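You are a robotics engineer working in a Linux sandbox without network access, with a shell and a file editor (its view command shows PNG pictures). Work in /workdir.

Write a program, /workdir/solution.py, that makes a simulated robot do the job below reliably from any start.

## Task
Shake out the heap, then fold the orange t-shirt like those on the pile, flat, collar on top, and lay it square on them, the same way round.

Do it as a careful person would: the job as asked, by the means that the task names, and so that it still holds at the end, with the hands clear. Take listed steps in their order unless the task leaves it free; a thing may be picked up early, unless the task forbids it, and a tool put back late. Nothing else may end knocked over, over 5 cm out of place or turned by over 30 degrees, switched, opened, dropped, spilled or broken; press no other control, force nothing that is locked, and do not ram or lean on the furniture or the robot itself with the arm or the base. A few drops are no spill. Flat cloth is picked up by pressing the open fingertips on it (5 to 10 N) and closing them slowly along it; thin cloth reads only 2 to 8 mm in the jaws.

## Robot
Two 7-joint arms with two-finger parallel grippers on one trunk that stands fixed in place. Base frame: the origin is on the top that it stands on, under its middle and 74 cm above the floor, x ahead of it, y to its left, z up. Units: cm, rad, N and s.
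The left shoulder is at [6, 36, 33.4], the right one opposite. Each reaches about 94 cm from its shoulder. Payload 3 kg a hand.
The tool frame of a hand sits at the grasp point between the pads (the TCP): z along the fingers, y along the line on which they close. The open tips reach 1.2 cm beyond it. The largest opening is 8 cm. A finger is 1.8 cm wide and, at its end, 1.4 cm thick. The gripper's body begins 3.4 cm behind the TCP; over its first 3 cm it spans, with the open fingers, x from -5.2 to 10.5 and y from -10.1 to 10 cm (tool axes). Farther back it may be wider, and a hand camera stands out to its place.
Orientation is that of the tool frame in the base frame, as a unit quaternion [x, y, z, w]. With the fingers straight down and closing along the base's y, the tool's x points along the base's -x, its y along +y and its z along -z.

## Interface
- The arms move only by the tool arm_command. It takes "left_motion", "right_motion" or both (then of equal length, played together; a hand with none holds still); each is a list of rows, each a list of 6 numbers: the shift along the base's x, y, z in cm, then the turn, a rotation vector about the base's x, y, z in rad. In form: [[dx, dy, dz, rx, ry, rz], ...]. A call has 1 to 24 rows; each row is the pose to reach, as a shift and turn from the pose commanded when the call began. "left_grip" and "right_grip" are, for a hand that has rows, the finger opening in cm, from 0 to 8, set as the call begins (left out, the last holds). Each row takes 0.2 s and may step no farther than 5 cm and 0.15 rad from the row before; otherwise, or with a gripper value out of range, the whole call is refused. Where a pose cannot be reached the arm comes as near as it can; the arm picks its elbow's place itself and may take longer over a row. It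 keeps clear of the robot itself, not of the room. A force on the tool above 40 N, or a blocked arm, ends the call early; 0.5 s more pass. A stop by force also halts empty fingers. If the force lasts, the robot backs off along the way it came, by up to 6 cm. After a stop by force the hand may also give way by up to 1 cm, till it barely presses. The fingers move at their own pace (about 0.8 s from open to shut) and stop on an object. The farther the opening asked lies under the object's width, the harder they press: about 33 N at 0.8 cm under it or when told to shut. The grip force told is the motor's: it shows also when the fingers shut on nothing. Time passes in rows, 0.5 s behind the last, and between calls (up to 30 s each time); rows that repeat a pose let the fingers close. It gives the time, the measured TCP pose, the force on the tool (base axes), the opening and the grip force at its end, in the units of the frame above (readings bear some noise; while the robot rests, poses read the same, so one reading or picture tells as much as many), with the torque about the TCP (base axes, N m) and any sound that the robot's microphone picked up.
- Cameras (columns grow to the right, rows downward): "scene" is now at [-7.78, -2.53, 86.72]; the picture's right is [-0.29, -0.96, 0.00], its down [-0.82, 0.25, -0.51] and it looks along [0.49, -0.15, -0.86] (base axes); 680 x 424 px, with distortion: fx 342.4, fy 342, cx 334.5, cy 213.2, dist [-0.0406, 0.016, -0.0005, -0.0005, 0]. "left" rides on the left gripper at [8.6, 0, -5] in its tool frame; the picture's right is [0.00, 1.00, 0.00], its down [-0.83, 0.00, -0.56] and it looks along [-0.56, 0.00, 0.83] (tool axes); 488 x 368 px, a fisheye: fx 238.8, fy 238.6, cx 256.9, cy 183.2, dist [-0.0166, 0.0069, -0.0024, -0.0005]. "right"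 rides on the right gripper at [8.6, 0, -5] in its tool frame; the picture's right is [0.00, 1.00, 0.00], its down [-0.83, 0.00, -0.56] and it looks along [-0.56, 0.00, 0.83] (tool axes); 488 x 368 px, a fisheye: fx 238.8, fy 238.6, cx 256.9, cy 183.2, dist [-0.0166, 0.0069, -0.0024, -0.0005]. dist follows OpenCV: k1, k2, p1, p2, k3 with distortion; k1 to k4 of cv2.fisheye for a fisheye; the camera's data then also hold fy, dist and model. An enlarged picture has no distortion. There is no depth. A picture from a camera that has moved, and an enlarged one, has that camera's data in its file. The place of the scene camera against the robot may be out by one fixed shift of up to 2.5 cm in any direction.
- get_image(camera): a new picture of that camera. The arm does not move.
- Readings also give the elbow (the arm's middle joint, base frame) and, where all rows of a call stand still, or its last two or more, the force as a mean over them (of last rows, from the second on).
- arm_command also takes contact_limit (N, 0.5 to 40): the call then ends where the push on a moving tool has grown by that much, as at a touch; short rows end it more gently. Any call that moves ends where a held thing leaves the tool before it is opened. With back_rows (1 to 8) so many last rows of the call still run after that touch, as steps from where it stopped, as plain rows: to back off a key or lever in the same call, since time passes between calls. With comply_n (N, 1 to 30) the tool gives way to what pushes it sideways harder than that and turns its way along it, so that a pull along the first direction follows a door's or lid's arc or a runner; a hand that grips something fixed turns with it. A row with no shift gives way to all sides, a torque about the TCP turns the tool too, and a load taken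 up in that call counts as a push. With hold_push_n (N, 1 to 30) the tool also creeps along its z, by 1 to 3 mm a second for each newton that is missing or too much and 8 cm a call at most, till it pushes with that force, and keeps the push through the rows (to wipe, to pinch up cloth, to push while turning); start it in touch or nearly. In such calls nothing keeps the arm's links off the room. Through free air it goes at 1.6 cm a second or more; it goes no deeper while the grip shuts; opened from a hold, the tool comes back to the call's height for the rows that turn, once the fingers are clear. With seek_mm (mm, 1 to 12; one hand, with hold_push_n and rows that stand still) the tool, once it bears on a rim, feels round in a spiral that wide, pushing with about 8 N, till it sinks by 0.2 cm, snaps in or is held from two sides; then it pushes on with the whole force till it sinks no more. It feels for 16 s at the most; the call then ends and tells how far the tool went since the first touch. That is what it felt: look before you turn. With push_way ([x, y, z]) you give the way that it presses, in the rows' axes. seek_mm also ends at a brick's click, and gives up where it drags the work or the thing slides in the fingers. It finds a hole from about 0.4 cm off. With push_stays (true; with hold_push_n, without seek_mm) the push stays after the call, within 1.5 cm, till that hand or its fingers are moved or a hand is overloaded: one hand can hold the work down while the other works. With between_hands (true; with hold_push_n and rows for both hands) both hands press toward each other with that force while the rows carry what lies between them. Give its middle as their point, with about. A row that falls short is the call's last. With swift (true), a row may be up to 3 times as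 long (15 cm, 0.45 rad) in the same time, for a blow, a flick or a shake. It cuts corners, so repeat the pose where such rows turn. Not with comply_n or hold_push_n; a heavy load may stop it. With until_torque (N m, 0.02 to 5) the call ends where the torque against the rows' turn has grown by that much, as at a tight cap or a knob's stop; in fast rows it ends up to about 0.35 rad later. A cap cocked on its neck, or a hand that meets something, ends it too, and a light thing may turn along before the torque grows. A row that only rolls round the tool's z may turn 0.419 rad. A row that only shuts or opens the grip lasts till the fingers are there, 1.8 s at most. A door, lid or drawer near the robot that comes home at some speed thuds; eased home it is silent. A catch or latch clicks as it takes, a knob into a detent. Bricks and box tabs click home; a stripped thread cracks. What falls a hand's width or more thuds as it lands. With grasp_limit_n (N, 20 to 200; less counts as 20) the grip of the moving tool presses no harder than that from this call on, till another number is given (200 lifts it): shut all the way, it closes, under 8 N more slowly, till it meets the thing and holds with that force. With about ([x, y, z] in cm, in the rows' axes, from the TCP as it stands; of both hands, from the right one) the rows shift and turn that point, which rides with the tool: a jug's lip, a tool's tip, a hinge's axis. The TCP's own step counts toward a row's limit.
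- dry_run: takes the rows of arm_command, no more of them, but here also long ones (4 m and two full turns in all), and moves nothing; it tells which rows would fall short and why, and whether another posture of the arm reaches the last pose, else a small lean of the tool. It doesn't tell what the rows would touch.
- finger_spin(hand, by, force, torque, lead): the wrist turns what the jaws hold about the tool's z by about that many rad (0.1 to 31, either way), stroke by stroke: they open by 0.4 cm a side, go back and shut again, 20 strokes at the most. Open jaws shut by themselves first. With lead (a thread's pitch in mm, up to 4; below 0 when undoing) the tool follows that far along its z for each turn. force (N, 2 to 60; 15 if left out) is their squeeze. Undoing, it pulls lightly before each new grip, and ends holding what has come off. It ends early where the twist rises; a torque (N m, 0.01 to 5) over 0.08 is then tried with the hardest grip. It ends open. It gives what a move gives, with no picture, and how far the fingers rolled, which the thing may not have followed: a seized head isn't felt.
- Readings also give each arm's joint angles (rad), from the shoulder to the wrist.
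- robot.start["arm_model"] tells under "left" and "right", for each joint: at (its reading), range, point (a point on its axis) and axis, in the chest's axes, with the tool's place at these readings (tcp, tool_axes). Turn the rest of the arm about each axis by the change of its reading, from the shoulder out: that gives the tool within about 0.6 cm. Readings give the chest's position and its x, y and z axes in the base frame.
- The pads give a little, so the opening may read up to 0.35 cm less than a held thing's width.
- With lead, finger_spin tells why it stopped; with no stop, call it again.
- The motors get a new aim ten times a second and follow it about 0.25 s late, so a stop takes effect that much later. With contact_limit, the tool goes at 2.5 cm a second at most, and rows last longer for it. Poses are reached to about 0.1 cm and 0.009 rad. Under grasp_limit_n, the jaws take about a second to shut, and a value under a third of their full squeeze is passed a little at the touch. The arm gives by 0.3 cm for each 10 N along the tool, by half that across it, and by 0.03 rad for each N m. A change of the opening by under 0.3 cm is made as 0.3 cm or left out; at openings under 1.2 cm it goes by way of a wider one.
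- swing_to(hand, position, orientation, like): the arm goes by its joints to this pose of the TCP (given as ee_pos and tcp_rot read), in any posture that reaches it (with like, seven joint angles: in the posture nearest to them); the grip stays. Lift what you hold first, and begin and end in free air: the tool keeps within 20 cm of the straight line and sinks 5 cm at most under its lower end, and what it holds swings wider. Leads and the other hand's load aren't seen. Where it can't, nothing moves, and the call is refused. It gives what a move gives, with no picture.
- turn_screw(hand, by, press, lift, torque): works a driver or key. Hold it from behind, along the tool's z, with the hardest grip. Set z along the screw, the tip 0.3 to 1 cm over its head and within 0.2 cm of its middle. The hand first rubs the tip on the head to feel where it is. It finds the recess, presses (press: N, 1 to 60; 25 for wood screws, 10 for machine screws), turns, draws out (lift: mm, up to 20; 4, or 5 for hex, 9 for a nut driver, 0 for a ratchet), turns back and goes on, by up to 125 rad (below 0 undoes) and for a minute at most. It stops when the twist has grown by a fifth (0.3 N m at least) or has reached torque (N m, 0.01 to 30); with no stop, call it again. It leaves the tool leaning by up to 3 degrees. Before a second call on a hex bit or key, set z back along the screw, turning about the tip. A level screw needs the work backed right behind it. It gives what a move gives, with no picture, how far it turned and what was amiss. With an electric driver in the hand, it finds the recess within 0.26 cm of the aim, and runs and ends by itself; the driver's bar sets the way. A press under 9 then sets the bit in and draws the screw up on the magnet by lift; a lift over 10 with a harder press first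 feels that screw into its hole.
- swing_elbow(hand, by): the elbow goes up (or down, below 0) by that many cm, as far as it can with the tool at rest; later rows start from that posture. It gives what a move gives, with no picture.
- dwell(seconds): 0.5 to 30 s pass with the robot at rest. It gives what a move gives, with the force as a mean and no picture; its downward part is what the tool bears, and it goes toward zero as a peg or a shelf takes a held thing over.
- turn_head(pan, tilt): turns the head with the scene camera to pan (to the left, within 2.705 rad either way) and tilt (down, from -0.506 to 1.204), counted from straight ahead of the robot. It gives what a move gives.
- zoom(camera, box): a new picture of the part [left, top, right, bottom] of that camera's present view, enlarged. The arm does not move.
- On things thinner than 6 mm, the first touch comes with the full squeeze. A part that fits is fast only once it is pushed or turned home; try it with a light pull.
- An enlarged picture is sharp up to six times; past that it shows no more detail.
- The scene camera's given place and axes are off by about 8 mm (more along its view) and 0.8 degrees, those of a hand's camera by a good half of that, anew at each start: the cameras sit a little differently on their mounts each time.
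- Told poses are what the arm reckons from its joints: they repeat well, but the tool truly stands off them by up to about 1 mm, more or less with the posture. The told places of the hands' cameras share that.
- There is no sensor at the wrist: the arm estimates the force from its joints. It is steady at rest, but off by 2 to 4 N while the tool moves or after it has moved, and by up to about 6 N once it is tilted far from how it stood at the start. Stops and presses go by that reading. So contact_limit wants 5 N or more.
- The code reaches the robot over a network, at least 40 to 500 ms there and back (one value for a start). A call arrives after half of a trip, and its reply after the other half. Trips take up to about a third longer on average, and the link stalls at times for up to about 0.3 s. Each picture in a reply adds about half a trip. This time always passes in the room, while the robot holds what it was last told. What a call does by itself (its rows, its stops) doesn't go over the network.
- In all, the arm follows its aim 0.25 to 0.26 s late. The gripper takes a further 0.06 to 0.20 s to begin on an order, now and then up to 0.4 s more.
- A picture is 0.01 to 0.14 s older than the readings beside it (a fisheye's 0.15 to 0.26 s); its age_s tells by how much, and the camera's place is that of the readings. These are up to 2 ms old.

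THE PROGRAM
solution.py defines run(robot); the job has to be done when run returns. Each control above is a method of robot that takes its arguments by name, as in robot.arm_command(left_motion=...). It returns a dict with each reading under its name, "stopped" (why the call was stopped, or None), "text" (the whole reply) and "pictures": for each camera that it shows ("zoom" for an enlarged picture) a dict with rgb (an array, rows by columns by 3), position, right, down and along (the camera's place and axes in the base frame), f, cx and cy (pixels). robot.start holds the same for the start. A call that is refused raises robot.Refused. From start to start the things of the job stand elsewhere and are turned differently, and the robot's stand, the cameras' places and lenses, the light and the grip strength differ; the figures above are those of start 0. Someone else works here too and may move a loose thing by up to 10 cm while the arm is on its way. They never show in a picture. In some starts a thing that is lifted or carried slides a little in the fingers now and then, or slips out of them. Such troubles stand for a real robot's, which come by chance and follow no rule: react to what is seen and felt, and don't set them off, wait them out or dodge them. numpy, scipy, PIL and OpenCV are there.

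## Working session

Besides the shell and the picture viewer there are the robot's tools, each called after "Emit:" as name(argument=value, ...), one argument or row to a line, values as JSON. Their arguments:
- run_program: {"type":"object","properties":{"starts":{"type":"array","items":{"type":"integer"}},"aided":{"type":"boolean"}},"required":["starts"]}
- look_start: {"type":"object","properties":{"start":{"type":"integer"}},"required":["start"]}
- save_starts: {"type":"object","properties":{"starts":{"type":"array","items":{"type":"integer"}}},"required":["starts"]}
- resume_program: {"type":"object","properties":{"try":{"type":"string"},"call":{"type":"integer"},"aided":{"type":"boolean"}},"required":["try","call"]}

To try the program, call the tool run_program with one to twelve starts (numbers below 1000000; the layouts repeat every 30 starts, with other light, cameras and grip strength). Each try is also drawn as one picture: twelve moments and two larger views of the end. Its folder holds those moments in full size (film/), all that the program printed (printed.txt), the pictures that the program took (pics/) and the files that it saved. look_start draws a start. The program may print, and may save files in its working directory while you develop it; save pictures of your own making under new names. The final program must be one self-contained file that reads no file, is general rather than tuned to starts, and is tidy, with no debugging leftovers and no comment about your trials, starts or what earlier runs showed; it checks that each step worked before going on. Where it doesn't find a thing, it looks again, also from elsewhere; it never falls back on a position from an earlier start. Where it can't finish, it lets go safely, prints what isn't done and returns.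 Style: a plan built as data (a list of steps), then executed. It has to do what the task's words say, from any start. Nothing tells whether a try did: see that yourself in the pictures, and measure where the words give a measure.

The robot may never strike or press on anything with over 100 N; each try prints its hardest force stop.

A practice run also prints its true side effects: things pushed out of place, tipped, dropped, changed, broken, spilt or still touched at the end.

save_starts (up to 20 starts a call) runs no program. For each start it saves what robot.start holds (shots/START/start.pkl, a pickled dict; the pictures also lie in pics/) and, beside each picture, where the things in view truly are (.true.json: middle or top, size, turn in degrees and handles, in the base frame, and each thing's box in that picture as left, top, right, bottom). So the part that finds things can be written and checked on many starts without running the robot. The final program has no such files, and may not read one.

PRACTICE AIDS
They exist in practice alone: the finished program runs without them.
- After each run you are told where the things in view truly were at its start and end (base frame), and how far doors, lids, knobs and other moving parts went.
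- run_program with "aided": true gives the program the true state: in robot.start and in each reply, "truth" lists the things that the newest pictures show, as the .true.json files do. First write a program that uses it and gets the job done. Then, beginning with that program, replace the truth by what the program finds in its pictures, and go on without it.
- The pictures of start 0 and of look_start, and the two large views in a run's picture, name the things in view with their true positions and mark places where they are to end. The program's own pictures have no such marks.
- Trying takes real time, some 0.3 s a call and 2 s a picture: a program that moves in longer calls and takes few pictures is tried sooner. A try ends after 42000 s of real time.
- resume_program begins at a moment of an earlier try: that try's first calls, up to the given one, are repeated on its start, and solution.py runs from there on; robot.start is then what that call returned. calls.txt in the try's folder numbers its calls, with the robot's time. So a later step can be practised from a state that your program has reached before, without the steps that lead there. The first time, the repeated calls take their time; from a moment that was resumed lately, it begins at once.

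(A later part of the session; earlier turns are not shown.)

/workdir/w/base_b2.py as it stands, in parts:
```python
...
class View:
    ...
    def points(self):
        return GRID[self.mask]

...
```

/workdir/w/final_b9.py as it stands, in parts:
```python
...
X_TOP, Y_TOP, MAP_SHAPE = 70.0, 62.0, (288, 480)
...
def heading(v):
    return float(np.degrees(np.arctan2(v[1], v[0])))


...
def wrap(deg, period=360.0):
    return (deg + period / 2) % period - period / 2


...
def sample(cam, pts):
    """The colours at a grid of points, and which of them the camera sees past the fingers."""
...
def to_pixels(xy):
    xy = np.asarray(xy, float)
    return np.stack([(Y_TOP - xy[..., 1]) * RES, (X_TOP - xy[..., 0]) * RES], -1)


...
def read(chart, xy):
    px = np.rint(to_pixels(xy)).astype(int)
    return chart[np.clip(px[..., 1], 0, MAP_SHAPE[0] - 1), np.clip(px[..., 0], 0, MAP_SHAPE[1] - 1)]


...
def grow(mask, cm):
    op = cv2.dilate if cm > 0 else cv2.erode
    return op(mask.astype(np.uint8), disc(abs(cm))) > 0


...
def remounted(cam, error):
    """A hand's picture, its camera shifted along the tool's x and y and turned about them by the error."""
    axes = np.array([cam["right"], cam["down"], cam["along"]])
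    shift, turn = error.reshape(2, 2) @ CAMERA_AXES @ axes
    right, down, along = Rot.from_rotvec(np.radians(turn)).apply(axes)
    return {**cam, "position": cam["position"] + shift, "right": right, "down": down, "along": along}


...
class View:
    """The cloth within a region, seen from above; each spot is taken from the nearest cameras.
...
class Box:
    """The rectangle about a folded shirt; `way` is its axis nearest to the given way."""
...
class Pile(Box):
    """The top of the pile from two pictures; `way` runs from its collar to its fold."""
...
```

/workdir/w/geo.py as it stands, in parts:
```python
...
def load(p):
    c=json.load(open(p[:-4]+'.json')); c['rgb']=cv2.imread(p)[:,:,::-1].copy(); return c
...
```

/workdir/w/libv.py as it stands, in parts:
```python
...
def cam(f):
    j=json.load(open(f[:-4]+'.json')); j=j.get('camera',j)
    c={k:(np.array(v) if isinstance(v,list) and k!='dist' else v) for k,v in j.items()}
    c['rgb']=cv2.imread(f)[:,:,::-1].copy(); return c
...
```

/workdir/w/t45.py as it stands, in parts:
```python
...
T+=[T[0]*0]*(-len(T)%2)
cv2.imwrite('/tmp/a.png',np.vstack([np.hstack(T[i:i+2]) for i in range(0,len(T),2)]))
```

```bash
cd /workdir/w; cat > t47.py <<'E'
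from libv import *
import sys,pickle
from scipy.optimize import minimize
exec(open('/workdir/w/final_b9.py').read())
D=pickle.load(open('/tmp/d1.pkl','rb'))+pickle.load(open('/tmp/d2.pkl','rb'))
def tips(view,box):
    o=(view.outline-box.middle)@box.axes.T; out=[]
    for sd in(-1,1):
        k=(sd*o[:,0]>2)&(sd*o[:,0]<8.2); q=o[k]; top=q[q[:,1]>q[:,1].max()-0.4]; out.append(top.mean(0))
    return box.middle+np.array(out)@box.axes
def foldline(view,box):
    o=(view.outline-box.middle)@box.axes.T; k=(abs(o[:,0])<7)&(o[:,1]<-box.length/2+3)
    a,b=np.polyfit(o[k,0],o[k,1],1); return -np.degrees(np.arctan(-a))
R=[]
for e in D:
    if e['bad']: continue
    def C(f):
        c=cam(f); return remounted(c,e['err'][f[:-4].split('_')[-1]])
    cs=[C(f) for f in e['files']]
    try:
        p0=Pile(cs[6:8],(1,12)); p1=Pile(cs[10:12],(p0.z+2,p0.z+5))
    except Trouble: continue
    reg=e['region']&~grow(p0.view.mask,3)
    st=View(cs[0:2],reg,.7); sb=Box(st,np.array([0,-1.])); pk=View(cs[4:6],reg,1.2); b=Box(pk,sb.way)
    if sb.length<38: print('skip',e['run'],e['s']); continue
    t0,t1=tips(st,sb),tips(pk,b)
    end=pk.points[(pk.points-b.middle)@b.way<5-b.length/2]; um=np.median((end-b.middle)@b.across)
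    # register prints
    def chart(p):
        w=np.zeros(MAP_SHAPE,np.float32); px=np.rint(to_pixels(p.view.marks)).astype(int); w[px[:,1],px[:,0]]=1; return cv2.GaussianBlur(w,(0,0),1.5)
    c1=chart(p1); m0=p0.view.marks-p0.view.marks.mean(0)
    def cost(x):
        a=np.radians(x[2]*4); q=m0@np.array([[np.cos(a),np.sin(a)],[-np.sin(a),np.cos(a)]])+p1.view.marks.mean(0)+x[:2]
        px=to_pixels(q).astype(np.float32)[None]; return -cv2.remap(c1,px[...,0],px[...,1],cv2.INTER_LINEAR).mean()
    x=min((minimize(cost,[0,0,a],method='Nelder-Mead',options=dict(initial_simplex=np.array([0,0,a])+np.vstack([np.zeros(3),.5*np.eye(3)]))) for a in(-2,0,2)),key=lambda r:r.fun).x
    rot=x[2]*4; sh=(p1.view.marks.mean(0)+x[:2]-p0.view.marks.mean(0))@p0.axes.T
    arm=(p0.view.marks.mean(0)-p0.middle)@p0.way+p0.length/2
    col=sh[0]+arm*np.radians(rot)
    r=dict(run=e['run'],s=e['s'],col=col+(0.75 if e['run']=='024' else 0),rot=rot,sh=sh[0],stackmid=(p1.middle-p0.middle)@p0.across,turn=wrap(p1.angle-p0.angle),
       c0=(t0.mean(0)-sb.middle)@sb.across,c1=(t1.mean(0)-b.middle)@b.across,um=um,fold=foldline(pk,b),dang=b.angle-sb.angle,
       tipmove=(t1.mean(0)-t0.mean(0))@sb.across,tipturn=wrap(heading(t1[1]-t1[0])-heading(t0[1]-t0[0])),tipang=wrap(heading(t1[1]-t1[0])-heading(b.across)),
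       pang=p0.angle,px=p0.middle[0],py=p0.middle[1],bx=b.middle[0],by=b.middle[1],bang=b.angle,L=b.length,W=b.width,sang=sb.angle,sx=sb.middle[0],sy=sb.middle[1])
    R.append(r); print(' '.join(f'{k} {v:+.1f}' if not isinstance(v,str) else v for k,v in r.items()))
pickle.dump(R,open('/tmp/R.pkl','wb'))
K=[k for k in R[0] if k not in('run','s')]; X=np.array([[r[k] for k in K] for r in R])
for k,m,sd,c,c2 in zip(K,X.mean(0),X.std(0),np.corrcoef(X.T)[0],np.corrcoef(X.T)[1]): print(f'{k:9s} mean {m:+.2f} sd {sd:.2f} r(col) {c:+.2f} r(rot) {c2:+.2f}')
E
python3 t47.py
```

```text
020 36 col +3.9 rot +10.6 sh +1.1 stackmid -0.3 turn +5.3 c0 +1.7 c1 +1.3 um -1.9 fold +8.4 dang +0.4 tipmove +0.9 tipturn +1.0 tipang -4.4 pang +18.6 px +32.8 py +29.2 bx +42.0 by -18.6 bang -93.5 L +23.9 W +18.0 sang -93.8 sx +43.7 sy -12.4
020 37 col -0.7 rot -0.0 sh -0.7 stackmid -0.5 turn +3.0 c0 -0.6 c1 -0.1 um +2.3 fold -8.0 dang +4.9 tipmove -1.9 tipturn +12.7 tipang +3.5 pang -15.3 px +28.4 py +31.9 bx +42.2 by -17.4 bang -87.2 L +21.0 W +17.8 sang -92.2 sx +41.0 sy -11.2
020 38 col -0.3 rot +0.0 sh -0.3 stackmid +0.4 turn +4.6 c0 +2.3 c1 +1.7 um -2.8 fold +6.6 dang +2.2 tipmove -0.9 tipturn +3.5 tipang -2.4 pang +21.8 px +38.1 py +33.9 bx +44.8 by -18.5 bang -90.5 L +22.2 W +19.8 sang -92.7 sx +45.3 sy -10.2
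020 39 col +1.3 rot +5.4 sh -0.1 stackmid +0.0 turn +2.9 c0 -2.7 c1 -1.6 um +3.6 fold -8.0 dang +4.4 tipmove -0.6 tipturn +5.3 tipang -6.6 pang +5.4 px +26.8 py +32.3 bx +39.0 by -17.5 bang -87.8 L +24.2 W +22.6 sang -92.2 sx +38.7 sy -9.4
020 40 col +2.4 rot +9.9 sh -0.1 stackmid -0.8 turn +3.6 c0 +1.7 c1 -0.3 um -3.3 fold +9.1 dang +2.2 tipmove -1.0 tipturn +27.2 tipang +18.8 pang -0.1 px +38.0 py +29.0 bx +45.5 by -16.7 bang -89.5 L +21.4 W +22.9 sang -91.7 sx +47.1 sy -10.9
020 42 col +1.9 rot +2.2 sh +1.4 stackmid +0.6 turn +2.4 c0 +0.8 c1 -0.1 um -1.8 fold +6.5 dang -1.0 tipmove -0.1 tipturn +3.3 tipang +3.6 pang -9.7 px +33.4 py +37.3 bx +42.5 by -18.3 bang -97.8 L +21.5 W +18.9 sang -96.8 sx +43.8 sy -11.4
020 43 col +0.5 rot -3.7 sh +1.5 stackmid +1.0 turn -2.7 c0 +0.6 c1 +0.2 um -1.0 fold +4.7 dang -0.3 tipmove -0.9 tipturn +1.4 tipang +0.7 pang +2.9 px +35.8 py +34.8 bx +43.4 by -18.8 bang -97.4 L +27.3 W +18.7 sang -97.1 sx +43.6 sy -12.4
020 43 col -0.6 rot -5.6 sh +0.9 stackmid +0.7 turn -1.7 c0 +0.6 c1 -0.2 um -0.6 fold +1.2 dang -1.8 tipmove -0.4 tipturn +0.5 tipang +3.0 pang +2.7 px +35.8 py +34.8 bx +43.0 by -18.5 bang -96.2 L +27.5 W +18.7 sang -94.5 sx +43.5 sy -10.4
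020 44 col +4.9 rot +13.2 sh +1.6 stackmid +0.6 turn +4.5 c0 +0.5 c1 +0.7 um -1.4 fold +8.3 dang +2.1 tipmove +1.3 tipturn +1.7 tipang -2.9 pang -3.8 px +39.5 py +35.4 bx +41.6 by -18.4 bang -89.8 L +20.4 W +17.7 sang -91.9 sx +43.4 sy -9.8
020 45 col +2.3 rot +3.5 sh +1.4 stackmid +0.7 turn +3.6 c0 -0.6 c1 +1.2 um +3.2 fold -6.5 dang +6.3 tipmove -0.7 tipturn +3.2 tipang -4.4 pang +16.3 px +28.4 py +30.5 bx +41.3 by -19.8 bang -85.2 L +22.1 W +19.8 sang -91.5 sx +40.3 sy -11.2
020 47 col +2.5 rot +4.0 sh +1.4 stackmid +0.5 turn +1.4 c0 +0.2 c1 -0.2 um -1.7 fold +8.7 dang +1.4 tipmove +1.1 tipturn +5.7 tipang +2.2 pang -10.5 px +31.3 py +25.1 bx +41.2 by -20.6 bang -91.0 L +21.4 W +17.8 sang -92.4 sx +43.3 sy -13.9
022 24 col +0.2 rot +0.0 sh +0.2 stackmid +0.4 turn +0.7 c0 +0.4 c1 +0.9 um -0.2 fold +1.1 dang +1.7 tipmove +0.7 tipturn +0.2 tipang -1.7 pang +10.5 px +32.9 py +26.2 bx +41.8 by -18.1 bang -93.8 L +21.5 W +18.3 sang -95.5 sx +42.8 sy -13.9
022 25 col -1.5 rot -2.7 sh -0.8 stackmid -0.4 turn -1.4 c0 +0.5 c1 +0.4 um -0.3 fold +1.5 dang +2.8 tipmove -1.3 tipturn +3.6 tipang -2.1 pang +0.3 px +30.1 py +36.3 bx +42.6 by -19.2 bang -91.0 L +23.0 W +17.1 sang -93.8 sx +42.4 sy -11.7
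022 26 col -1.4 rot -3.6 sh -0.5 stackmid -0.6 turn +1.4 c0 -0.7 c1 -0.6 um -0.0 fold +1.4 dang -0.5 tipmove +0.7 tipturn +0.2 tipang -1.0 pang -2.3 px +35.8 py +34.7 bx +41.1 by -19.0 bang -95.0 L +21.6 W +17.8 sang -94.5 sx +42.2 sy -10.0
022 27 col +2.2 rot +2.1 sh +1.7 stackmid +0.9 turn +1.6 c0 +1.0 c1 +1.2 um -0.5 fold +2.4 dang +2.0 tipmove -0.6 tipturn +1.8 tipang -1.3 pang -3.2 px +37.0 py +32.2 bx +42.7 by -19.3 bang -93.0 L +22.2 W +18.4 sang -95.0 sx +43.2 sy -10.4
022 28 col -1.5 rot -2.7 sh -0.8 stackmid -0.6 turn -1.0 c0 +1.3 c1 +0.4 um +0.4 fold -2.9 dang +3.5 tipmove -2.7 tipturn +5.7 tipang -0.2 pang +15.5 px +36.1 py +30.3 bx +43.6 by -18.6 bang -89.8 L +22.5 W +18.2 sang -93.4 sx +43.0 sy -11.9
022 29 col -1.3 rot -4.1 sh -0.3 stackmid -0.1 turn -0.6 c0 +0.7 c1 -1.4 um +0.6 fold -1.9 dang +0.9 tipmove -4.0 tipturn +10.5 tipang +3.9 pang +10.8 px +33.2 py +26.0 bx +43.7 by -19.1 bang -90.9 L +20.7 W +19.2 sang -91.8 sx +42.2 sy -14.3
022 49 col -1.1 rot -5.4 sh +0.3 stackmid -0.4 turn -0.7 c0 +0.8 c1 +1.3 um -0.1 fold +0.1 dang +5.2 tipmove -1.0 tipturn +4.3 tipang -1.7 pang -3.1 px +37.8 py +32.0 bx +43.1 by -19.2 bang -86.9 L +22.8 W +18.2 sang -92.1 sx +43.1 sy -10.4
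022 50 col +0.6 rot +0.0 sh +0.6 stackmid +0.6 turn +2.9 c0 -0.2 c1 -0.4 um -0.3 fold +2.6 dang +1.6 tipmove +0.1 tipturn +4.3 tipang -0.5 pang -18.2 px +32.7 py +31.1 bx +41.9 by -18.4 bang -93.8 L +21.6 W +17.3 sang -95.4 sx +43.2 sy -10.4
022 51 col +4.1 rot +6.2 sh +2.4 stackmid +1.2 turn +2.0 c0 +0.7 c1 +1.1 um -0.8 fold +4.6 dang +3.7 tipmove +0.3 tipturn +3.0 tipang -3.7 pang +4.5 px +38.5 py +32.5 bx +41.8 by -19.8 bang -89.2 L +22.2 W +16.9 sang -92.9 sx +43.0 sy -11.3
022 52 col +2.4 rot +4.3 sh +1.2 stackmid +0.2 turn +2.9 c0 +0.8 c1 +0.9 um -0.3 fold +0.7 dang +3.0 tipmove +0.0 tipturn +3.0 tipang -3.9 pang +7.7 px +36.9 py +35.6 bx +41.4 by -19.1 bang -90.7 L +22.1 W +18.3 sang -93.6 sx +42.4 sy -11.1
022 53 col +2.2 rot +3.6 sh +1.3 stackmid +1.0 turn +3.9 c0 +0.3 c1 +0.3 um -0.6 fold +4.0 dang -0.1 tipmove +0.6 tipturn -0.1 tipang -2.5 pang +8.5 px +30.8 py +36.6 bx +40.9 by -19.1 bang -93.3 L +23.1 W +18.0 sang -93.2 sx +42.1 sy -10.4
023 60 col +1.8 rot +1.8 sh +1.3 stackmid +0.6 turn +0.9 c0 +1.0 c1 +0.6 um -0.6 fold +4.2 dang +0.5 tipmove -0.4 tipturn +3.8 tipang -1.8 pang -6.5 px +34.8 py +33.7 bx +42.4 by -19.0 bang -91.4 L +23.0 W +17.2 sang -91.8 sx +42.8 sy -10.8
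023 61 col +1.4 rot +1.3 sh +1.0 stackmid +0.4 turn +1.5 c0 +0.7 c1 +0.5 um -0.1 fold +0.1 dang +1.4 tipmove -0.6 tipturn +2.6 tipang -2.2 pang -0.2 px +39.5 py +30.0 bx +42.7 by -18.7 bang -93.9 L +21.7 W +16.9 sang -95.3 sx +43.3 sy -10.5
023 62 col +2.7 rot +3.6 sh +1.8 stackmid +1.2 turn +4.0 c0 -0.5 c1 -0.9 um -0.9 fold +6.3 dang -0.7 tipmove +0.5 tipturn +0.5 tipang -2.1 pang +14.6 px +29.8 py +36.5 bx +41.3 by -17.0 bang -92.0 L +22.6 W +18.7 sang -91.4 sx +42.3 sy -9.0
023 62 col +0.0 rot -1.6 sh +0.5 stackmid +0.2 turn +1.0 c0 -0.6 c1 -1.0 um -0.2 fold +1.6 dang +2.6 tipmove -0.4 tipturn +3.0 tipang -1.2 pang +14.6 px +29.8 py +36.5 bx +41.4 by -18.6 bang -91.9 L +22.3 W +17.7 sang -94.6 sx +42.6 sy -10.6
023 63 col +0.9 rot +2.2 sh +0.3 stackmid +0.0 turn +1.2 c0 +0.2 c1 -0.0 um -0.2 fold +2.0 dang +2.0 tipmove -0.7 tipturn +2.8 tipang -3.2 pang -24.9 px +33.4 py +30.3 bx +42.9 by -19.2 bang -88.1 L +23.2 W +17.2 sang -90.0 sx +42.7 sy -10.7
023 64 col -0.3 rot +0.0 sh -0.3 stackmid +0.2 turn +3.3 c0 +0.6 c1 +0.6 um +0.1 fold -0.7 dang +2.9 tipmove -0.9 tipturn +4.3 tipang -2.1 pang +23.2 px +35.8 py +35.2 bx +42.9 by -19.0 bang -90.9 L +22.7 W +18.1 sang -93.8 sx +43.2 sy -11.1
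023 65 col +2.5 rot +2.7 sh +1.8 stackmid +0.7 turn +0.3 c0 +0.6 c1 +0.4 um -0.7 fold +3.7 dang -0.1 tipmove +0.5 tipturn +0.5 tipang -3.2 pang -14.6 px +30.9 py +25.7 bx +41.3 by -19.1 bang -93.5 L +22.2 W +18.4 sang -93.5 sx +42.2 sy -14.4
023 66 col +2.5 rot +3.5 sh +1.6 stackmid +0.8 turn +1.9 c0 +0.8 c1 +0.4 um -1.0 fold +5.1 dang -0.5 tipmove +0.3 tipturn +0.8 tipang -0.2 pang +18.7 px +31.4 py +28.4 bx +41.5 by -18.9 bang -94.1 L +22.1 W +18.4 sang -93.5 sx +42.4 sy -12.6
023 67 col +0.1 rot -0.0 sh +0.1 stackmid -0.1 turn -1.6 c0 +0.2 c1 +0.0 um +0.2 fold -1.0 dang +2.0 tipmove -0.7 tipturn +2.6 tipang -1.6 pang -16.8 px +31.6 py +31.9 bx +42.3 by -19.1 bang -91.4 L +21.9 W +17.8 sang -93.4 sx +42.7 sy -10.1
023 68 col +0.0 rot +0.2 sh -0.0 stackmid +0.3 turn +4.5 c0 -1.0 c1 -1.0 um -0.1 fold +2.2 dang +3.7 tipmove +0.2 tipturn +4.2 tipang -1.2 pang +22.9 px +32.1 py +33.5 bx +40.9 by -17.9 bang -87.5 L +22.2 W +18.8 sang -91.2 sx +42.1 sy -9.4
023 69 col +0.2 rot +0.0 sh +0.1 stackmid -0.7 turn -0.3 c0 +0.9 c1 +1.1 um +0.4 fold -0.8 dang +5.0 tipmove -0.2 tipturn +3.9 tipang -4.0 pang +3.2 px +34.4 py +29.9 bx +42.0 by -18.9 bang -87.9 L +22.2 W +17.5 sang -92.9 sx +43.0 sy -10.4
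023 70 col +2.9 rot +6.0 sh +1.3 stackmid +0.8 turn +3.7 c0 +1.0 c1 +1.3 um -0.5 fold +2.3 dang +3.9 tipmove -0.3 tipturn +3.6 tipang -4.1 pang +0.5 px +32.6 py +28.0 bx +42.4 by -19.5 bang -89.3 L +22.7 W +18.8 sang -93.2 sx +43.1 sy -11.6
023 71 col +0.7 rot +3.6 sh -0.3 stackmid -0.7 turn +1.0 c0 +0.6 c1 +0.7 um +0.5 fold -1.9 dang +2.2 tipmove -0.6 tipturn +2.6 tipang -2.8 pang -2.8 px +29.2 py +25.6 bx +43.0 by -19.2 bang -90.1 L +22.3 W +17.9 sang -92.3 sx +43.0 sy -13.4
024 72 col +0.4 rot -3.1 sh +0.4 stackmid +0.0 turn -2.0 c0 +0.4 c1 -0.7 um +0.1 fold +0.1 dang +1.0 tipmove -1.9 tipturn +4.4 tipang +1.6 pang -9.0 px +30.6 py +36.9 bx +43.0 by -17.8 bang -91.7 L +21.0 W +18.5 sang -92.8 sx +42.7 sy -10.4
024 73 col +0.9 rot +0.0 sh +0.2 stackmid +0.1 turn +1.9 c0 +1.1 c1 +1.0 um +0.1 fold -1.3 dang +6.3 tipmove -1.5 tipturn +8.3 tipang -1.1 pang +3.1 px +33.5 py +32.7 bx +42.6 by -18.6 bang -85.9 L +21.2 W +18.2 sang -92.2 sx +42.8 sy -10.4
024 74 col -1.1 rot -2.4 sh -1.2 stackmid -0.8 turn +0.5 c0 +0.3 c1 +0.0 um +0.4 fold -1.5 dang +3.9 tipmove -1.1 tipturn +6.5 tipang -2.4 pang -3.8 px +39.3 py +35.3 bx +42.6 by -17.8 bang -86.3 L +21.5 W +18.5 sang -90.2 sx +42.6 sy -9.7
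024 75 col +4.4 rot +5.5 sh +2.2 stackmid +0.9 turn +1.6 c0 +1.3 c1 +0.2 um -0.5 fold +2.7 dang +1.3 tipmove -0.8 tipturn +3.9 tipang -2.6 pang +15.7 px +33.0 py +31.5 bx +42.3 by -17.4 bang -92.3 L +21.1 W +18.2 sang -93.6 sx +43.3 sy -10.5
024 76 col -0.0 rot -1.8 sh -0.3 stackmid -0.5 turn -0.2 c0 +0.1 c1 -0.1 um -0.2 fold +2.2 dang +2.3 tipmove -0.8 tipturn +3.5 tipang -2.1 pang +2.0 px +29.1 py +27.8 bx +43.0 by -18.4 bang -90.8 L +22.1 W +17.0 sang -93.1 sx +43.2 sy -11.5
024 77 col +0.3 rot +0.0 sh -0.5 stackmid -0.6 turn +1.5 c0 +0.2 c1 +0.1 um +0.4 fold -2.4 dang +6.1 tipmove -1.3 tipturn +8.0 tipang -1.2 pang -8.4 px +30.0 py +26.9 bx +42.9 by -17.9 bang -87.5 L +20.9 W +17.4 sang -93.6 sx +43.2 sy -12.7
024 78 col +0.8 rot -3.2 sh +0.8 stackmid +0.2 turn +1.6 c0 +0.7 c1 +0.3 um -0.1 fold -0.6 dang +2.6 tipmove -0.7 tipturn +5.9 tipang -0.4 pang +13.3 px +33.9 py +33.5 bx +42.4 by -18.5 bang -89.4 L +21.8 W +17.8 sang -92.0 sx +42.9 sy -9.6
024 79 col +3.5 rot +5.8 sh +1.2 stackmid +0.8 turn +2.1 c0 -0.5 c1 +0.1 um -0.5 fold +4.3 dang +4.7 tipmove +0.7 tipturn +4.4 tipang -1.3 pang -2.9 px +37.8 py +31.9 bx +41.2 by -18.3 bang -88.8 L +21.4 W +18.0 sang -93.5 sx +42.7 sy -9.8
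024 80 col +1.3 rot -0.0 sh +0.5 stackmid +0.1 turn +0.8 c0 +0.6 c1 +0.7 um +0.1 fold -0.4 dang +5.4 tipmove -0.7 tipturn +5.0 tipang -2.4 pang -17.6 px +32.9 py +31.0 bx +42.0 by -18.4 bang -87.4 L +21.5 W +18.2 sang -92.8 sx +42.7 sy -10.7
024 81 col -1.7 rot -4.8 sh -1.2 stackmid -1.3 turn -3.0 c0 +0.9 c1 +0.8 um +0.1 fold -0.7 dang +4.4 tipmove -1.7 tipturn +5.4 tipang -1.3 pang +4.5 px +38.5 py +33.0 bx +43.3 by -18.1 bang -88.9 L +21.9 W +17.7 sang -93.3 sx +43.0 sy -11.0
024 82 col +3.8 rot +7.6 sh +1.0 stackmid -0.2 turn +2.5 c0 +0.8 c1 +1.1 um +0.2 fold -0.8 dang +5.4 tipmove -0.3 tipturn +5.2 tipang -2.6 pang +7.5 px +37.0 py +35.6 bx +41.5 by -18.6 bang -87.6 L +22.2 W +18.4 sang -93.0 sx +42.3 sy -11.2
col       mean +1.10 sd 1.72 r(col) +1.00 r(rot) +0.88
rot       mean +1.40 sd 4.21 r(col) +0.88 r(rot) +1.00
sh        mean +0.56 sd 0.91 r(col) +0.83 r(rot) +0.51
stackmid  mean +0.17 sd 0.61 r(col) +0.59 r(rot) +0.29
turn      mean +1.47 sd 2.02 r(col) +0.56 r(rot) +0.70
c0        mean +0.45 sd 0.80 r(col) +0.12 r(rot) +0.07
c1        mean +0.28 sd 0.75 r(col) +0.24 r(rot) +0.20
um        mean -0.23 sd 1.18 r(col) -0.29 r(rot) -0.25
fold      mean +1.51 sd 3.91 r(col) +0.48 r(rot) +0.41
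dang      mean +2.45 sd 2.08 r(col) -0.10 r(rot) +0.02
tipmove   mean -0.52 sd 0.98 r(col) +0.59 r(rot) +0.54
tipturn   mean +4.30 sd 4.27 r(col) -0.10 r(rot) +0.11
tipang    mean -1.07 sd 3.68 r(col) -0.12 r(rot) -0.04
pang      mean +2.08 sd 11.77 r(col) +0.04 r(rot) +0.05
px        mean +33.71 sd 3.38 r(col) +0.06 r(rot) +0.04
py        mean +31.94 sd 3.41 r(col) -0.05 r(rot) -0.13
bx        mean +42.28 sd 1.07 r(col) -0.35 r(rot) -0.28
by        mean -18.61 sd 0.74 r(col) -0.05 r(rot) +0.05
bang      mean -90.70 sd 2.95 r(col) -0.06 r(rot) +0.09
L         mean +22.26 sd 1.34 r(col) -0.11 r(rot) -0.19
W         mean +18.30 sd 1.15 r(col) +0.08 r(rot) +0.24
sang      mean -93.15 sd 1.46 r(col) +0.01 r(rot) +0.16
sx        mean +42.83 sd 1.14 r(col) +0.07 r(rot) +0.10
sy        mean -11.12 sd 1.31 r(col) +0.02 r(rot) +0.00
```

```bash
cd /workdir/w; cat > t48.py <<'E'
import pickle,numpy as np,itertools
R=[r for r in pickle.load(open('/tmp/R.pkl','rb')) if r['run']>'021']
for r in R: r['c']=r['c1']-r['um']+21*np.radians(r['fold']); r['rel']=r['col']-r['stackmid']-(0.35 if r['run']=='024' else 0); r['tipabs']=r['tipang']-r['fold']
K=[k for k in R[0] if k not in('run','s')]; X={k:np.array([r[k] for r in R]) for k in K}
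print(len(R))
for k in K: print(f"{k:9s} mean {X[k].mean():+.2f} sd {X[k].std():.2f} r(col) {np.corrcoef(X[k],X['col'])[0,1]:+.2f} r(rot) {np.corrcoef(X[k],X['rot'])[0,1]:+.2f} r(rel) {np.corrcoef(X[k],X['rel'])[0,1]:+.2f}")
F=[k for k in K if k not in('col','rot','sh','stackmid','turn','rel')]
for tgt in('col','rot','turn','stackmid'):
  res=[]
  for n in(1,2,3):
    for ks in itertools.combinations(F,n):
        A=np.c_[np.ones(len(R)),np.array([X[k] for k in ks]).T]; H=A@np.linalg.pinv(A); e=(X[tgt]-H@X[tgt])/(1-np.diag(H))
        res.append((n,e.std(),ks,(np.linalg.pinv(A)@X[tgt]).round(2)))
  print(tgt,'sd',X[tgt].std().round(2))
  for n in(1,2,3):
    for r in sorted([r for r in res if r[0]==n],key=lambda r:r[1])[:3]: print('  ',r[1].round(2),r[2],r[3])
E
python3 t48.py
```

```text
35
col       mean +0.94 sd 1.68 r(col) +1.00 r(rot) +0.91 r(rel) +0.96
rot       mean +0.71 sd 3.36 r(col) +0.91 r(rot) +1.00 r(rel) +0.93
sh        mean +0.51 sd 0.94 r(col) +0.91 r(rot) +0.73 r(rel) +0.81
stackmid  mean +0.14 sd 0.63 r(col) +0.78 r(rot) +0.65 r(rel) +0.59
turn      mean +1.16 sd 1.75 r(col) +0.57 r(rot) +0.63 r(rel) +0.48
c0        mean +0.46 sd 0.56 r(col) +0.15 r(rot) +0.10 r(rel) +0.22
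c1        mean +0.29 sd 0.70 r(col) +0.27 r(rot) +0.31 r(rel) +0.38
um        mean -0.15 sd 0.40 r(col) -0.63 r(rot) -0.50 r(rel) -0.49
fold      mean +1.10 sd 2.32 r(col) +0.59 r(rot) +0.50 r(rel) +0.45
dang      mean +2.63 sd 1.92 r(col) -0.11 r(rot) -0.06 r(rel) -0.00
tipmove   mean -0.59 sd 0.98 r(col) +0.52 r(rot) +0.55 r(rel) +0.49
tipturn   mean +3.78 sd 2.32 r(col) -0.31 r(rot) -0.34 r(rel) -0.28
tipang    mean -1.72 sd 1.53 r(col) -0.42 r(rot) -0.55 r(rel) -0.52
pang      mean +1.92 sd 11.78 r(col) +0.03 r(rot) +0.04 r(rel) -0.01
px        mean +33.79 sd 3.09 r(col) +0.03 r(rot) +0.00 r(rel) +0.08
py        mean +31.85 sd 3.41 r(col) +0.00 r(rot) -0.06 r(rel) -0.04
bx        mean +42.24 sd 0.77 r(col) -0.49 r(rot) -0.49 r(rel) -0.44
by        mean -18.65 sd 0.61 r(col) -0.02 r(rot) -0.12 r(rel) -0.08
bang      mean -90.46 sd 2.46 r(col) -0.12 r(rot) -0.07 r(rel) -0.02
L         mean +22.03 sd 0.64 r(col) +0.06 r(rot) +0.20 r(rel) +0.09
W         mean +17.97 sd 0.59 r(col) +0.07 r(rot) +0.05 r(rel) +0.02
sang      mean -93.09 sd 1.28 r(col) -0.07 r(rot) -0.06 r(rel) -0.03
sx        mean +42.76 sd 0.37 r(col) +0.02 r(rot) -0.03 r(rel) +0.05
sy        mean -11.10 sd 1.32 r(col) +0.07 r(rot) -0.03 r(rel) +0.02
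c         mean +0.84 sd 1.39 r(col) +0.68 r(rot) +0.60 r(rel) +0.61
rel       mean +0.69 sd 1.23 r(col) +0.96 r(rot) +0.93 r(rel) +1.00
tipabs    mean -2.82 sd 3.06 r(col) -0.66 r(rot) -0.65 r(rel) -0.60
col sd 1.68
   1.28 ('c',) [0.24 0.83]
   1.33 ('tipabs',) [-0.08 -0.36]
   1.37 ('um',) [ 0.54 -2.65]
   1.21 ('L', 'c') [19.64 -0.89  1.02]
   1.22 ('L', 'tipabs') [22.   -1.02 -0.47]
   1.28 ('tipturn', 'c') [-0.4   0.14  0.97]
   1.1 ('c0', 'L', 'tipabs') [24.61  0.99 -1.16 -0.52]
   1.18 ('L', 'c', 'tipabs') [22.56 -1.03  0.6  -0.23]
   1.19 ('tipang', 'L', 'c') [23.85 -0.26 -1.1   0.92]
rot sd 3.36
   2.67 ('tipabs',) [-1.29 -0.71]
   2.8 ('c',) [-0.52  1.46]
   2.96 ('tipmove',) [1.81 1.88]
   2.63 ('c0', 'tipabs') [-1.98  1.27 -0.75]
   2.65 ('W', 'tipabs') [-22.04   1.15  -0.76]
   2.67 ('tipturn', 'tipabs') [-2.97  0.32 -0.88]
   2.59 ('c0', 'W', 'tipabs') [-22.77   1.27   1.15  -0.8 ]
   2.59 ('c0', 'L', 'tipabs') [24.59  1.44 -1.23 -0.89]
   2.6 ('c0', 'bx', 'tipabs') [72.73  2.3  -1.76 -0.5 ]
turn sd 1.75
   1.5 ('bx',) [57.93 -1.34]
   1.55 ('tipmove',) [1.76 1.03]
   1.61 ('tipabs',) [ 0.36 -0.28]
   1.46 ('tipmove', 'tipturn') [0.76 1.7  0.37]
   1.46 ('tipmove', 'pang') [1.68 1.04 0.05]
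   1.48 ('tipmove', 'W') [-13.42   1.11   0.85]
   1.36 ('tipmove', 'tipturn', 'pang') [0.68 1.71 0.37 0.05]
   1.38 ('tipmove', 'tipturn', 'W') [-14.     1.76   0.36   0.82]
   1.4 ('dang', 'tipmove', 'tipturn') [ 0.77 -0.3   2.04  0.63]
stackmid sd 0.63
   0.39 ('um',) [-0.05 -1.26]
   0.41 ('fold',) [-0.09  0.21]
   0.48 ('c',) [-0.13  0.32]
   0.38 ('um', 'L') [ 4.05 -1.37 -0.19]
   0.38 ('um', 'W') [-3.97 -1.28  0.22]
   0.39 ('um', 'tipturn') [-0.23 -1.41  0.04]
   0.37 ('um', 'L', 'W') [-0.15 -1.37 -0.15  0.19]
   0.38 ('um', 'tipturn', 'W') [-3.92 -1.41  0.03  0.21]
   0.38 ('um', 'W', 'sang') [-8.24 -1.26  0.24 -0.04]
```

```bash
cd /workdir/w; cat > t49.py <<'E'
from libv import *
import sys,pickle
exec(open('/workdir/w/final_b9.py').read())
D=pickle.load(open('/tmp/d1.pkl','rb')); R=pickle.load(open('/tmp/R.pkl','rb'))
T=[]
Z,Y=np.meshgrid(np.arange(36,4,-1/8),np.arange(18,-10,-1/8),indexing='ij'); S=np.dstack([np.full(Z.shape,42.),Y,Z])
for e in D:
    rr=[r for r in R if r['run']==e['run'] and r['s']==e['s']]
    if not rr: continue
    r=rr[-1]
    d=os.path.dirname(e['files'][0]); n=int(os.path.basename(e['files'][9])[:3]); n2=int(os.path.basename(e['files'][10])[:3])
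    z=[f for f in glob.glob(d+'/*_zoom.png') if n<int(os.path.basename(f)[:3])<n2]
    if not z: continue
    z.sort(); c=cam(z[0]); t=sample(c,S)[0][:,:,::-1].copy()
    cv2.putText(t,'%s c%+.1f r%+.0f p%+.0f'%(e['s'],r['col'],r['rot'],r['pang']),(2,250),0,.55,(255,0,0),2); T.append((r['col'],t))
T=[t for _,t in sorted(T,key=lambda a:a[0])]
T+=[T[0]*0]*(-len(T)%7)
cv2.imwrite('/tmp/a.png',np.vstack([np.hstack(T[i:i+7]) for i in range(0,len(T),7)]))
E
python3 t49.py
```

```text
(no output)
```

View /tmp/a.png

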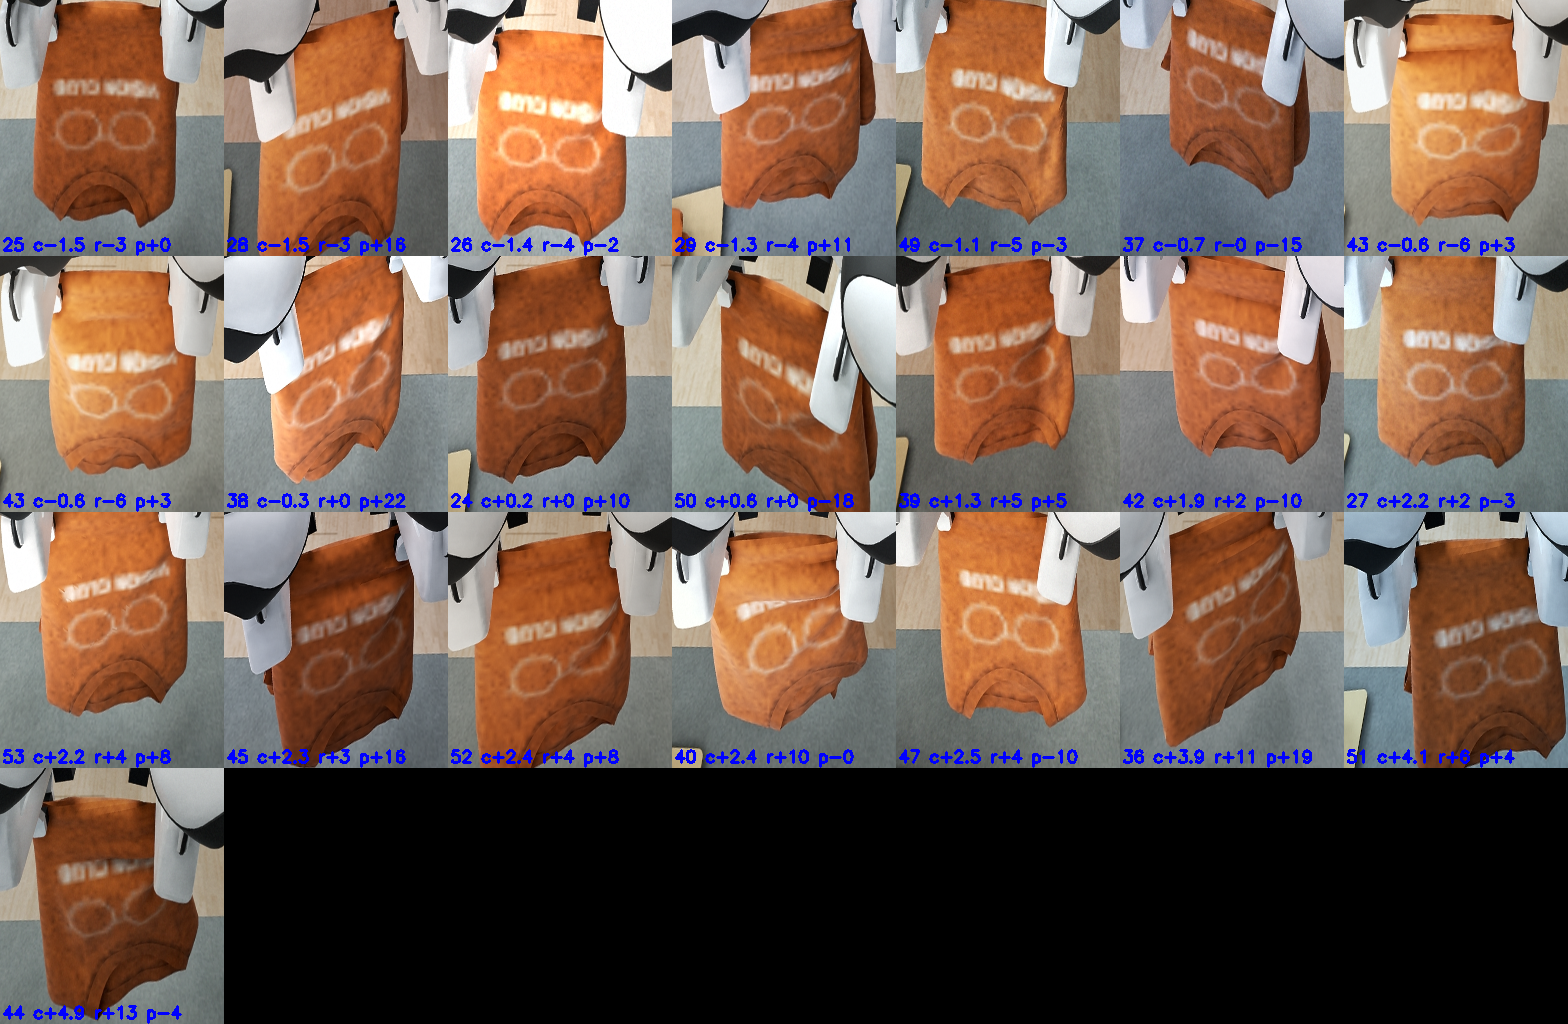

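```bash
cd /workdir/runs; tail -32 022_start51/log.txt | cut -c1-230; python3 - <<'E'
import pickle,numpy as np
R=pickle.load(open('/tmp/R.pkl','rb'))
for r in sorted(R,key=lambda r:r['col']):
    if r['run'] in('020','022'):
        L=open(f"/workdir/runs/{r['run']}_start{r['s']}/log.txt").read().split('\n')
        c=[l for l in L if 'catch' in l or 'caught' in l][-1:]
        print(r['s'],'col %+.1f rot %+.0f c %+.1f'%(r['col'],r['rot'],r['c1']-r['um']+21*np.radians(r['fold'])),[x[:170] for x in c])
E
```

```text
  t=652.3 l (35.0 2.0 42.0) w4.03 F(1 1 -1) e4 q(0.9 -0.4 -0.0 2.2 -0.0 1.3 -0.7) r (35.1 -23.6 12.8) w4.03 F(-0 -1 -1) e11 q(0.2 -0.1 0.2 2.8 0.2 0.8 -1.2) 6s {'SWING': 'left'} 
  t=654.4 l (35.0 2.0 42.0) w4.03 F(2 0 -1) e4 q(0.9 -0.4 -0.0 2.2 -0.0 1.3 -0.7) r (36.0 -30.0 42.0) w4.03 F(0 -0 -1) e-11 q(0.2 -0.8 -0.0 2.6 -0.0 1.4 -1.4) 7s {'SWING': 'right'} 
ROUND t=654 area 0.54 matched 51 spilt 2 angle -97 middle [ 37.4 -10.9] laid [32.6 -9. ]
  show 69 survey
folded? face_down False print 0.0 cover 0.40 off [6.5 6.6 6.7 6.7 6.7 6.7 6.5 6.1 5.6 5.2 4.5] {}
options [(8.2, 'right', 21.1), (6.1, 'right', 22.3), (5.1, None, 22.3), (4.3, None, 22.3), (3.4, None, 22.3), (2.5, None, 22.3)]
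  DRY 19 every row is in reach
  show 70 pair
  t=658.2 l (44.5 2.8 14.1) w4.03 F(1 -0 1) e17 q(0.7 0.2 -0.0 2.4 0.0 0.6 -0.0) r (35.6 -28.7 13.9) w4.03 F(-1 -2 0) e6 q(0.1 -0.3 0.2 2.9 -0.2 0.6 -1.0) 19s {'left_grip': 4.0, 'right_grip': 4.0} 
  show 71 close
  aim left [ 0.  -0.2] 0.06
  show 72 close
  aim right [ 0.  -0.2] 0.04
  t=661.1 l (44.2 2.6 1.7) w4.03 F(1 0 1) e23 q(0.8 0.5 -0.0 2.3 0.0 0.3 -0.0) r (35.8 -29.1 2.0) w4.03 F(-1 -0 1) e22 q(0.0 0.3 0.1 2.8 -1.2 0.3 -0.3) 29s  
  t=662.5 l (44.2 2.5 1.4) w4.03 F(0 1 4) e23 q(0.8 0.5 -0.0 2.3 0.0 0.3 -0.0) r (35.8 -29.1 1.6) w4.03 F(-0 -0 6) e23 q(0.0 0.3 0.1 2.8 -1.2 0.2 -0.3) 36s {'hold_push_n': 7} 
  t=668.2 l (44.3 2.5 1.4) w0.31 F(1 1 7) e23 q(0.7 0.5 -0.0 2.3 0.0 0.3 -0.0) r (35.8 -29.2 1.6) w0.39 F(0 1 7) e23 q(0.0 0.3 0.1 2.8 -1.2 0.2 -0.3) 180s {'left_grip': 0.0, 'right_grip': 0.0, 'hold_push_n': 7} 
PINCH {'left': ([44.3, 2.6], 1.3, -42, 0, 0.31), 'right': ([35.7, -29.0], 2.1, 89, -12, 0.39)}
  t=672.5 l (43.9 3.5 45.7) w0.31 F(1 -1 -0) e7 q(0.5 -0.2 0.2 2.0 0.0 1.4 -0.9) r (44.0 -29.4 45.9) w0.36 F(-0 0 -2) e-4 q(0.0 -0.6 0.1 2.3 0.1 1.4 -1.5) 122s  
  t=674.6 l (44.0 5.7 46.0) w0.31 F(2 -2 -0) e5 q(0.4 -0.2 0.2 2.0 0.0 1.4 -0.9) r (44.0 -31.6 45.9) w0.31 F(-1 1 -0) e-4 q(0.0 -0.6 0.1 2.3 0.0 1.4 -1.5) 42s {'contact_limit': 6} stopped in row 4 (right hand): the force on the to
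TAUT 35.8
  show 73 face
HANG fill 42.8 print 47 hem_leftward -18.6 True shallow 37.0
LAY True right right u 21.1 front
  t=679.4 l (22.0 1.1 2.8) w0.31 F(1 -0 1) e18 q(0.7 0.3 0.3 2.7 -0.6 0.2 1.6) r (51.1 1.0 2.8) w0.34 F(-0 -1 0) e27 q(0.5 0.6 0.2 2.1 -0.2 0.5 -2.3) 107s  
  t=680.7 l (22.0 1.0 2.8) w4.00 F(0 0 0) e18 q(0.7 0.3 0.3 2.7 -0.6 0.1 1.6) r (51.0 0.9 2.8) w4.03 F(-0 -1 0) e27 q(0.5 0.6 0.2 2.1 -0.2 0.5 -2.3) 30s {'left_grip': 4.0, 'right_grip': 4.0} 
  t=682.0 l (22.1 1.1 12.0) w4.00 F(1 0 -0) e9 q(0.5 -0.0 0.7 2.8 0.0 0.4 1.1) r (51.1 0.9 12.1) w4.03 F(1 -1 -1) e23 q(0.5 0.4 0.2 2.1 -0.1 0.6 -2.4) 27s  
  SWING refused left
  t=685.2 l (22.1 1.0 12.1) w4.00 F(1 0 0) e9 q(0.5 -0.0 0.7 2.8 0.0 0.4 1.1) r (36.0 -30.0 42.0) w4.03 F(-0 -0 -0) e-11 q(0.2 -0.8 -0.0 2.6 -0.0 1.4 -1.4) 12s {'SWING': 'right'} 
  t=688.6 l (35.0 2.0 42.0) w4.00 F(1 0 -0) e4 q(0.9 -0.4 -0.0 2.2 -0.0 1.3 -0.7) r (36.0 -30.0 42.0) w4.03 F(-0 -0 -0) e-11 q(0.2 -0.8 -0.0 2.6 -0.0 1.4 -1.4) 10s {'SWING': 'left'} 
ROUND t=689 area 0.48 matched 53 spilt 6 angle 344 middle [ 35.  -18.5] laid None
  show 74 survey
END time
25 col -1.5 rot -3 c +1.2 []
28 col -1.5 rot -3 c -1.0 []
26 col -1.4 rot -4 c -0.1 []
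29 col -1.3 rot -4 c -2.7 []
49 col -1.1 rot -5 c +1.4 []
37 col -0.7 rot -0 c -5.3 []
43 col -0.6 rot -6 c +0.8 []
38 col -0.3 rot +0 c +7.0 []
24 col +0.2 rot +0 c +1.5 []
43 col +0.5 rot -4 c +2.9 []
50 col +0.6 rot +0 c +0.9 []
39 col +1.3 rot +5 c -8.1 []
42 col +1.9 rot +2 c +4.2 []
27 col +2.2 rot +2 c +2.5 []
53 col +2.2 rot +4 c +2.3 []
45 col +2.3 rot +3 c -4.4 []
52 col +2.4 rot +4 c +1.4 []
40 col +2.4 rot +10 c +6.4 []
47 col +2.5 rot +4 c +4.6 []
36 col +3.9 rot +11 c +6.3 []
51 col +4.1 rot +6 c +3.6 []
44 col +4.9 rot +13 c +5.1 []
```

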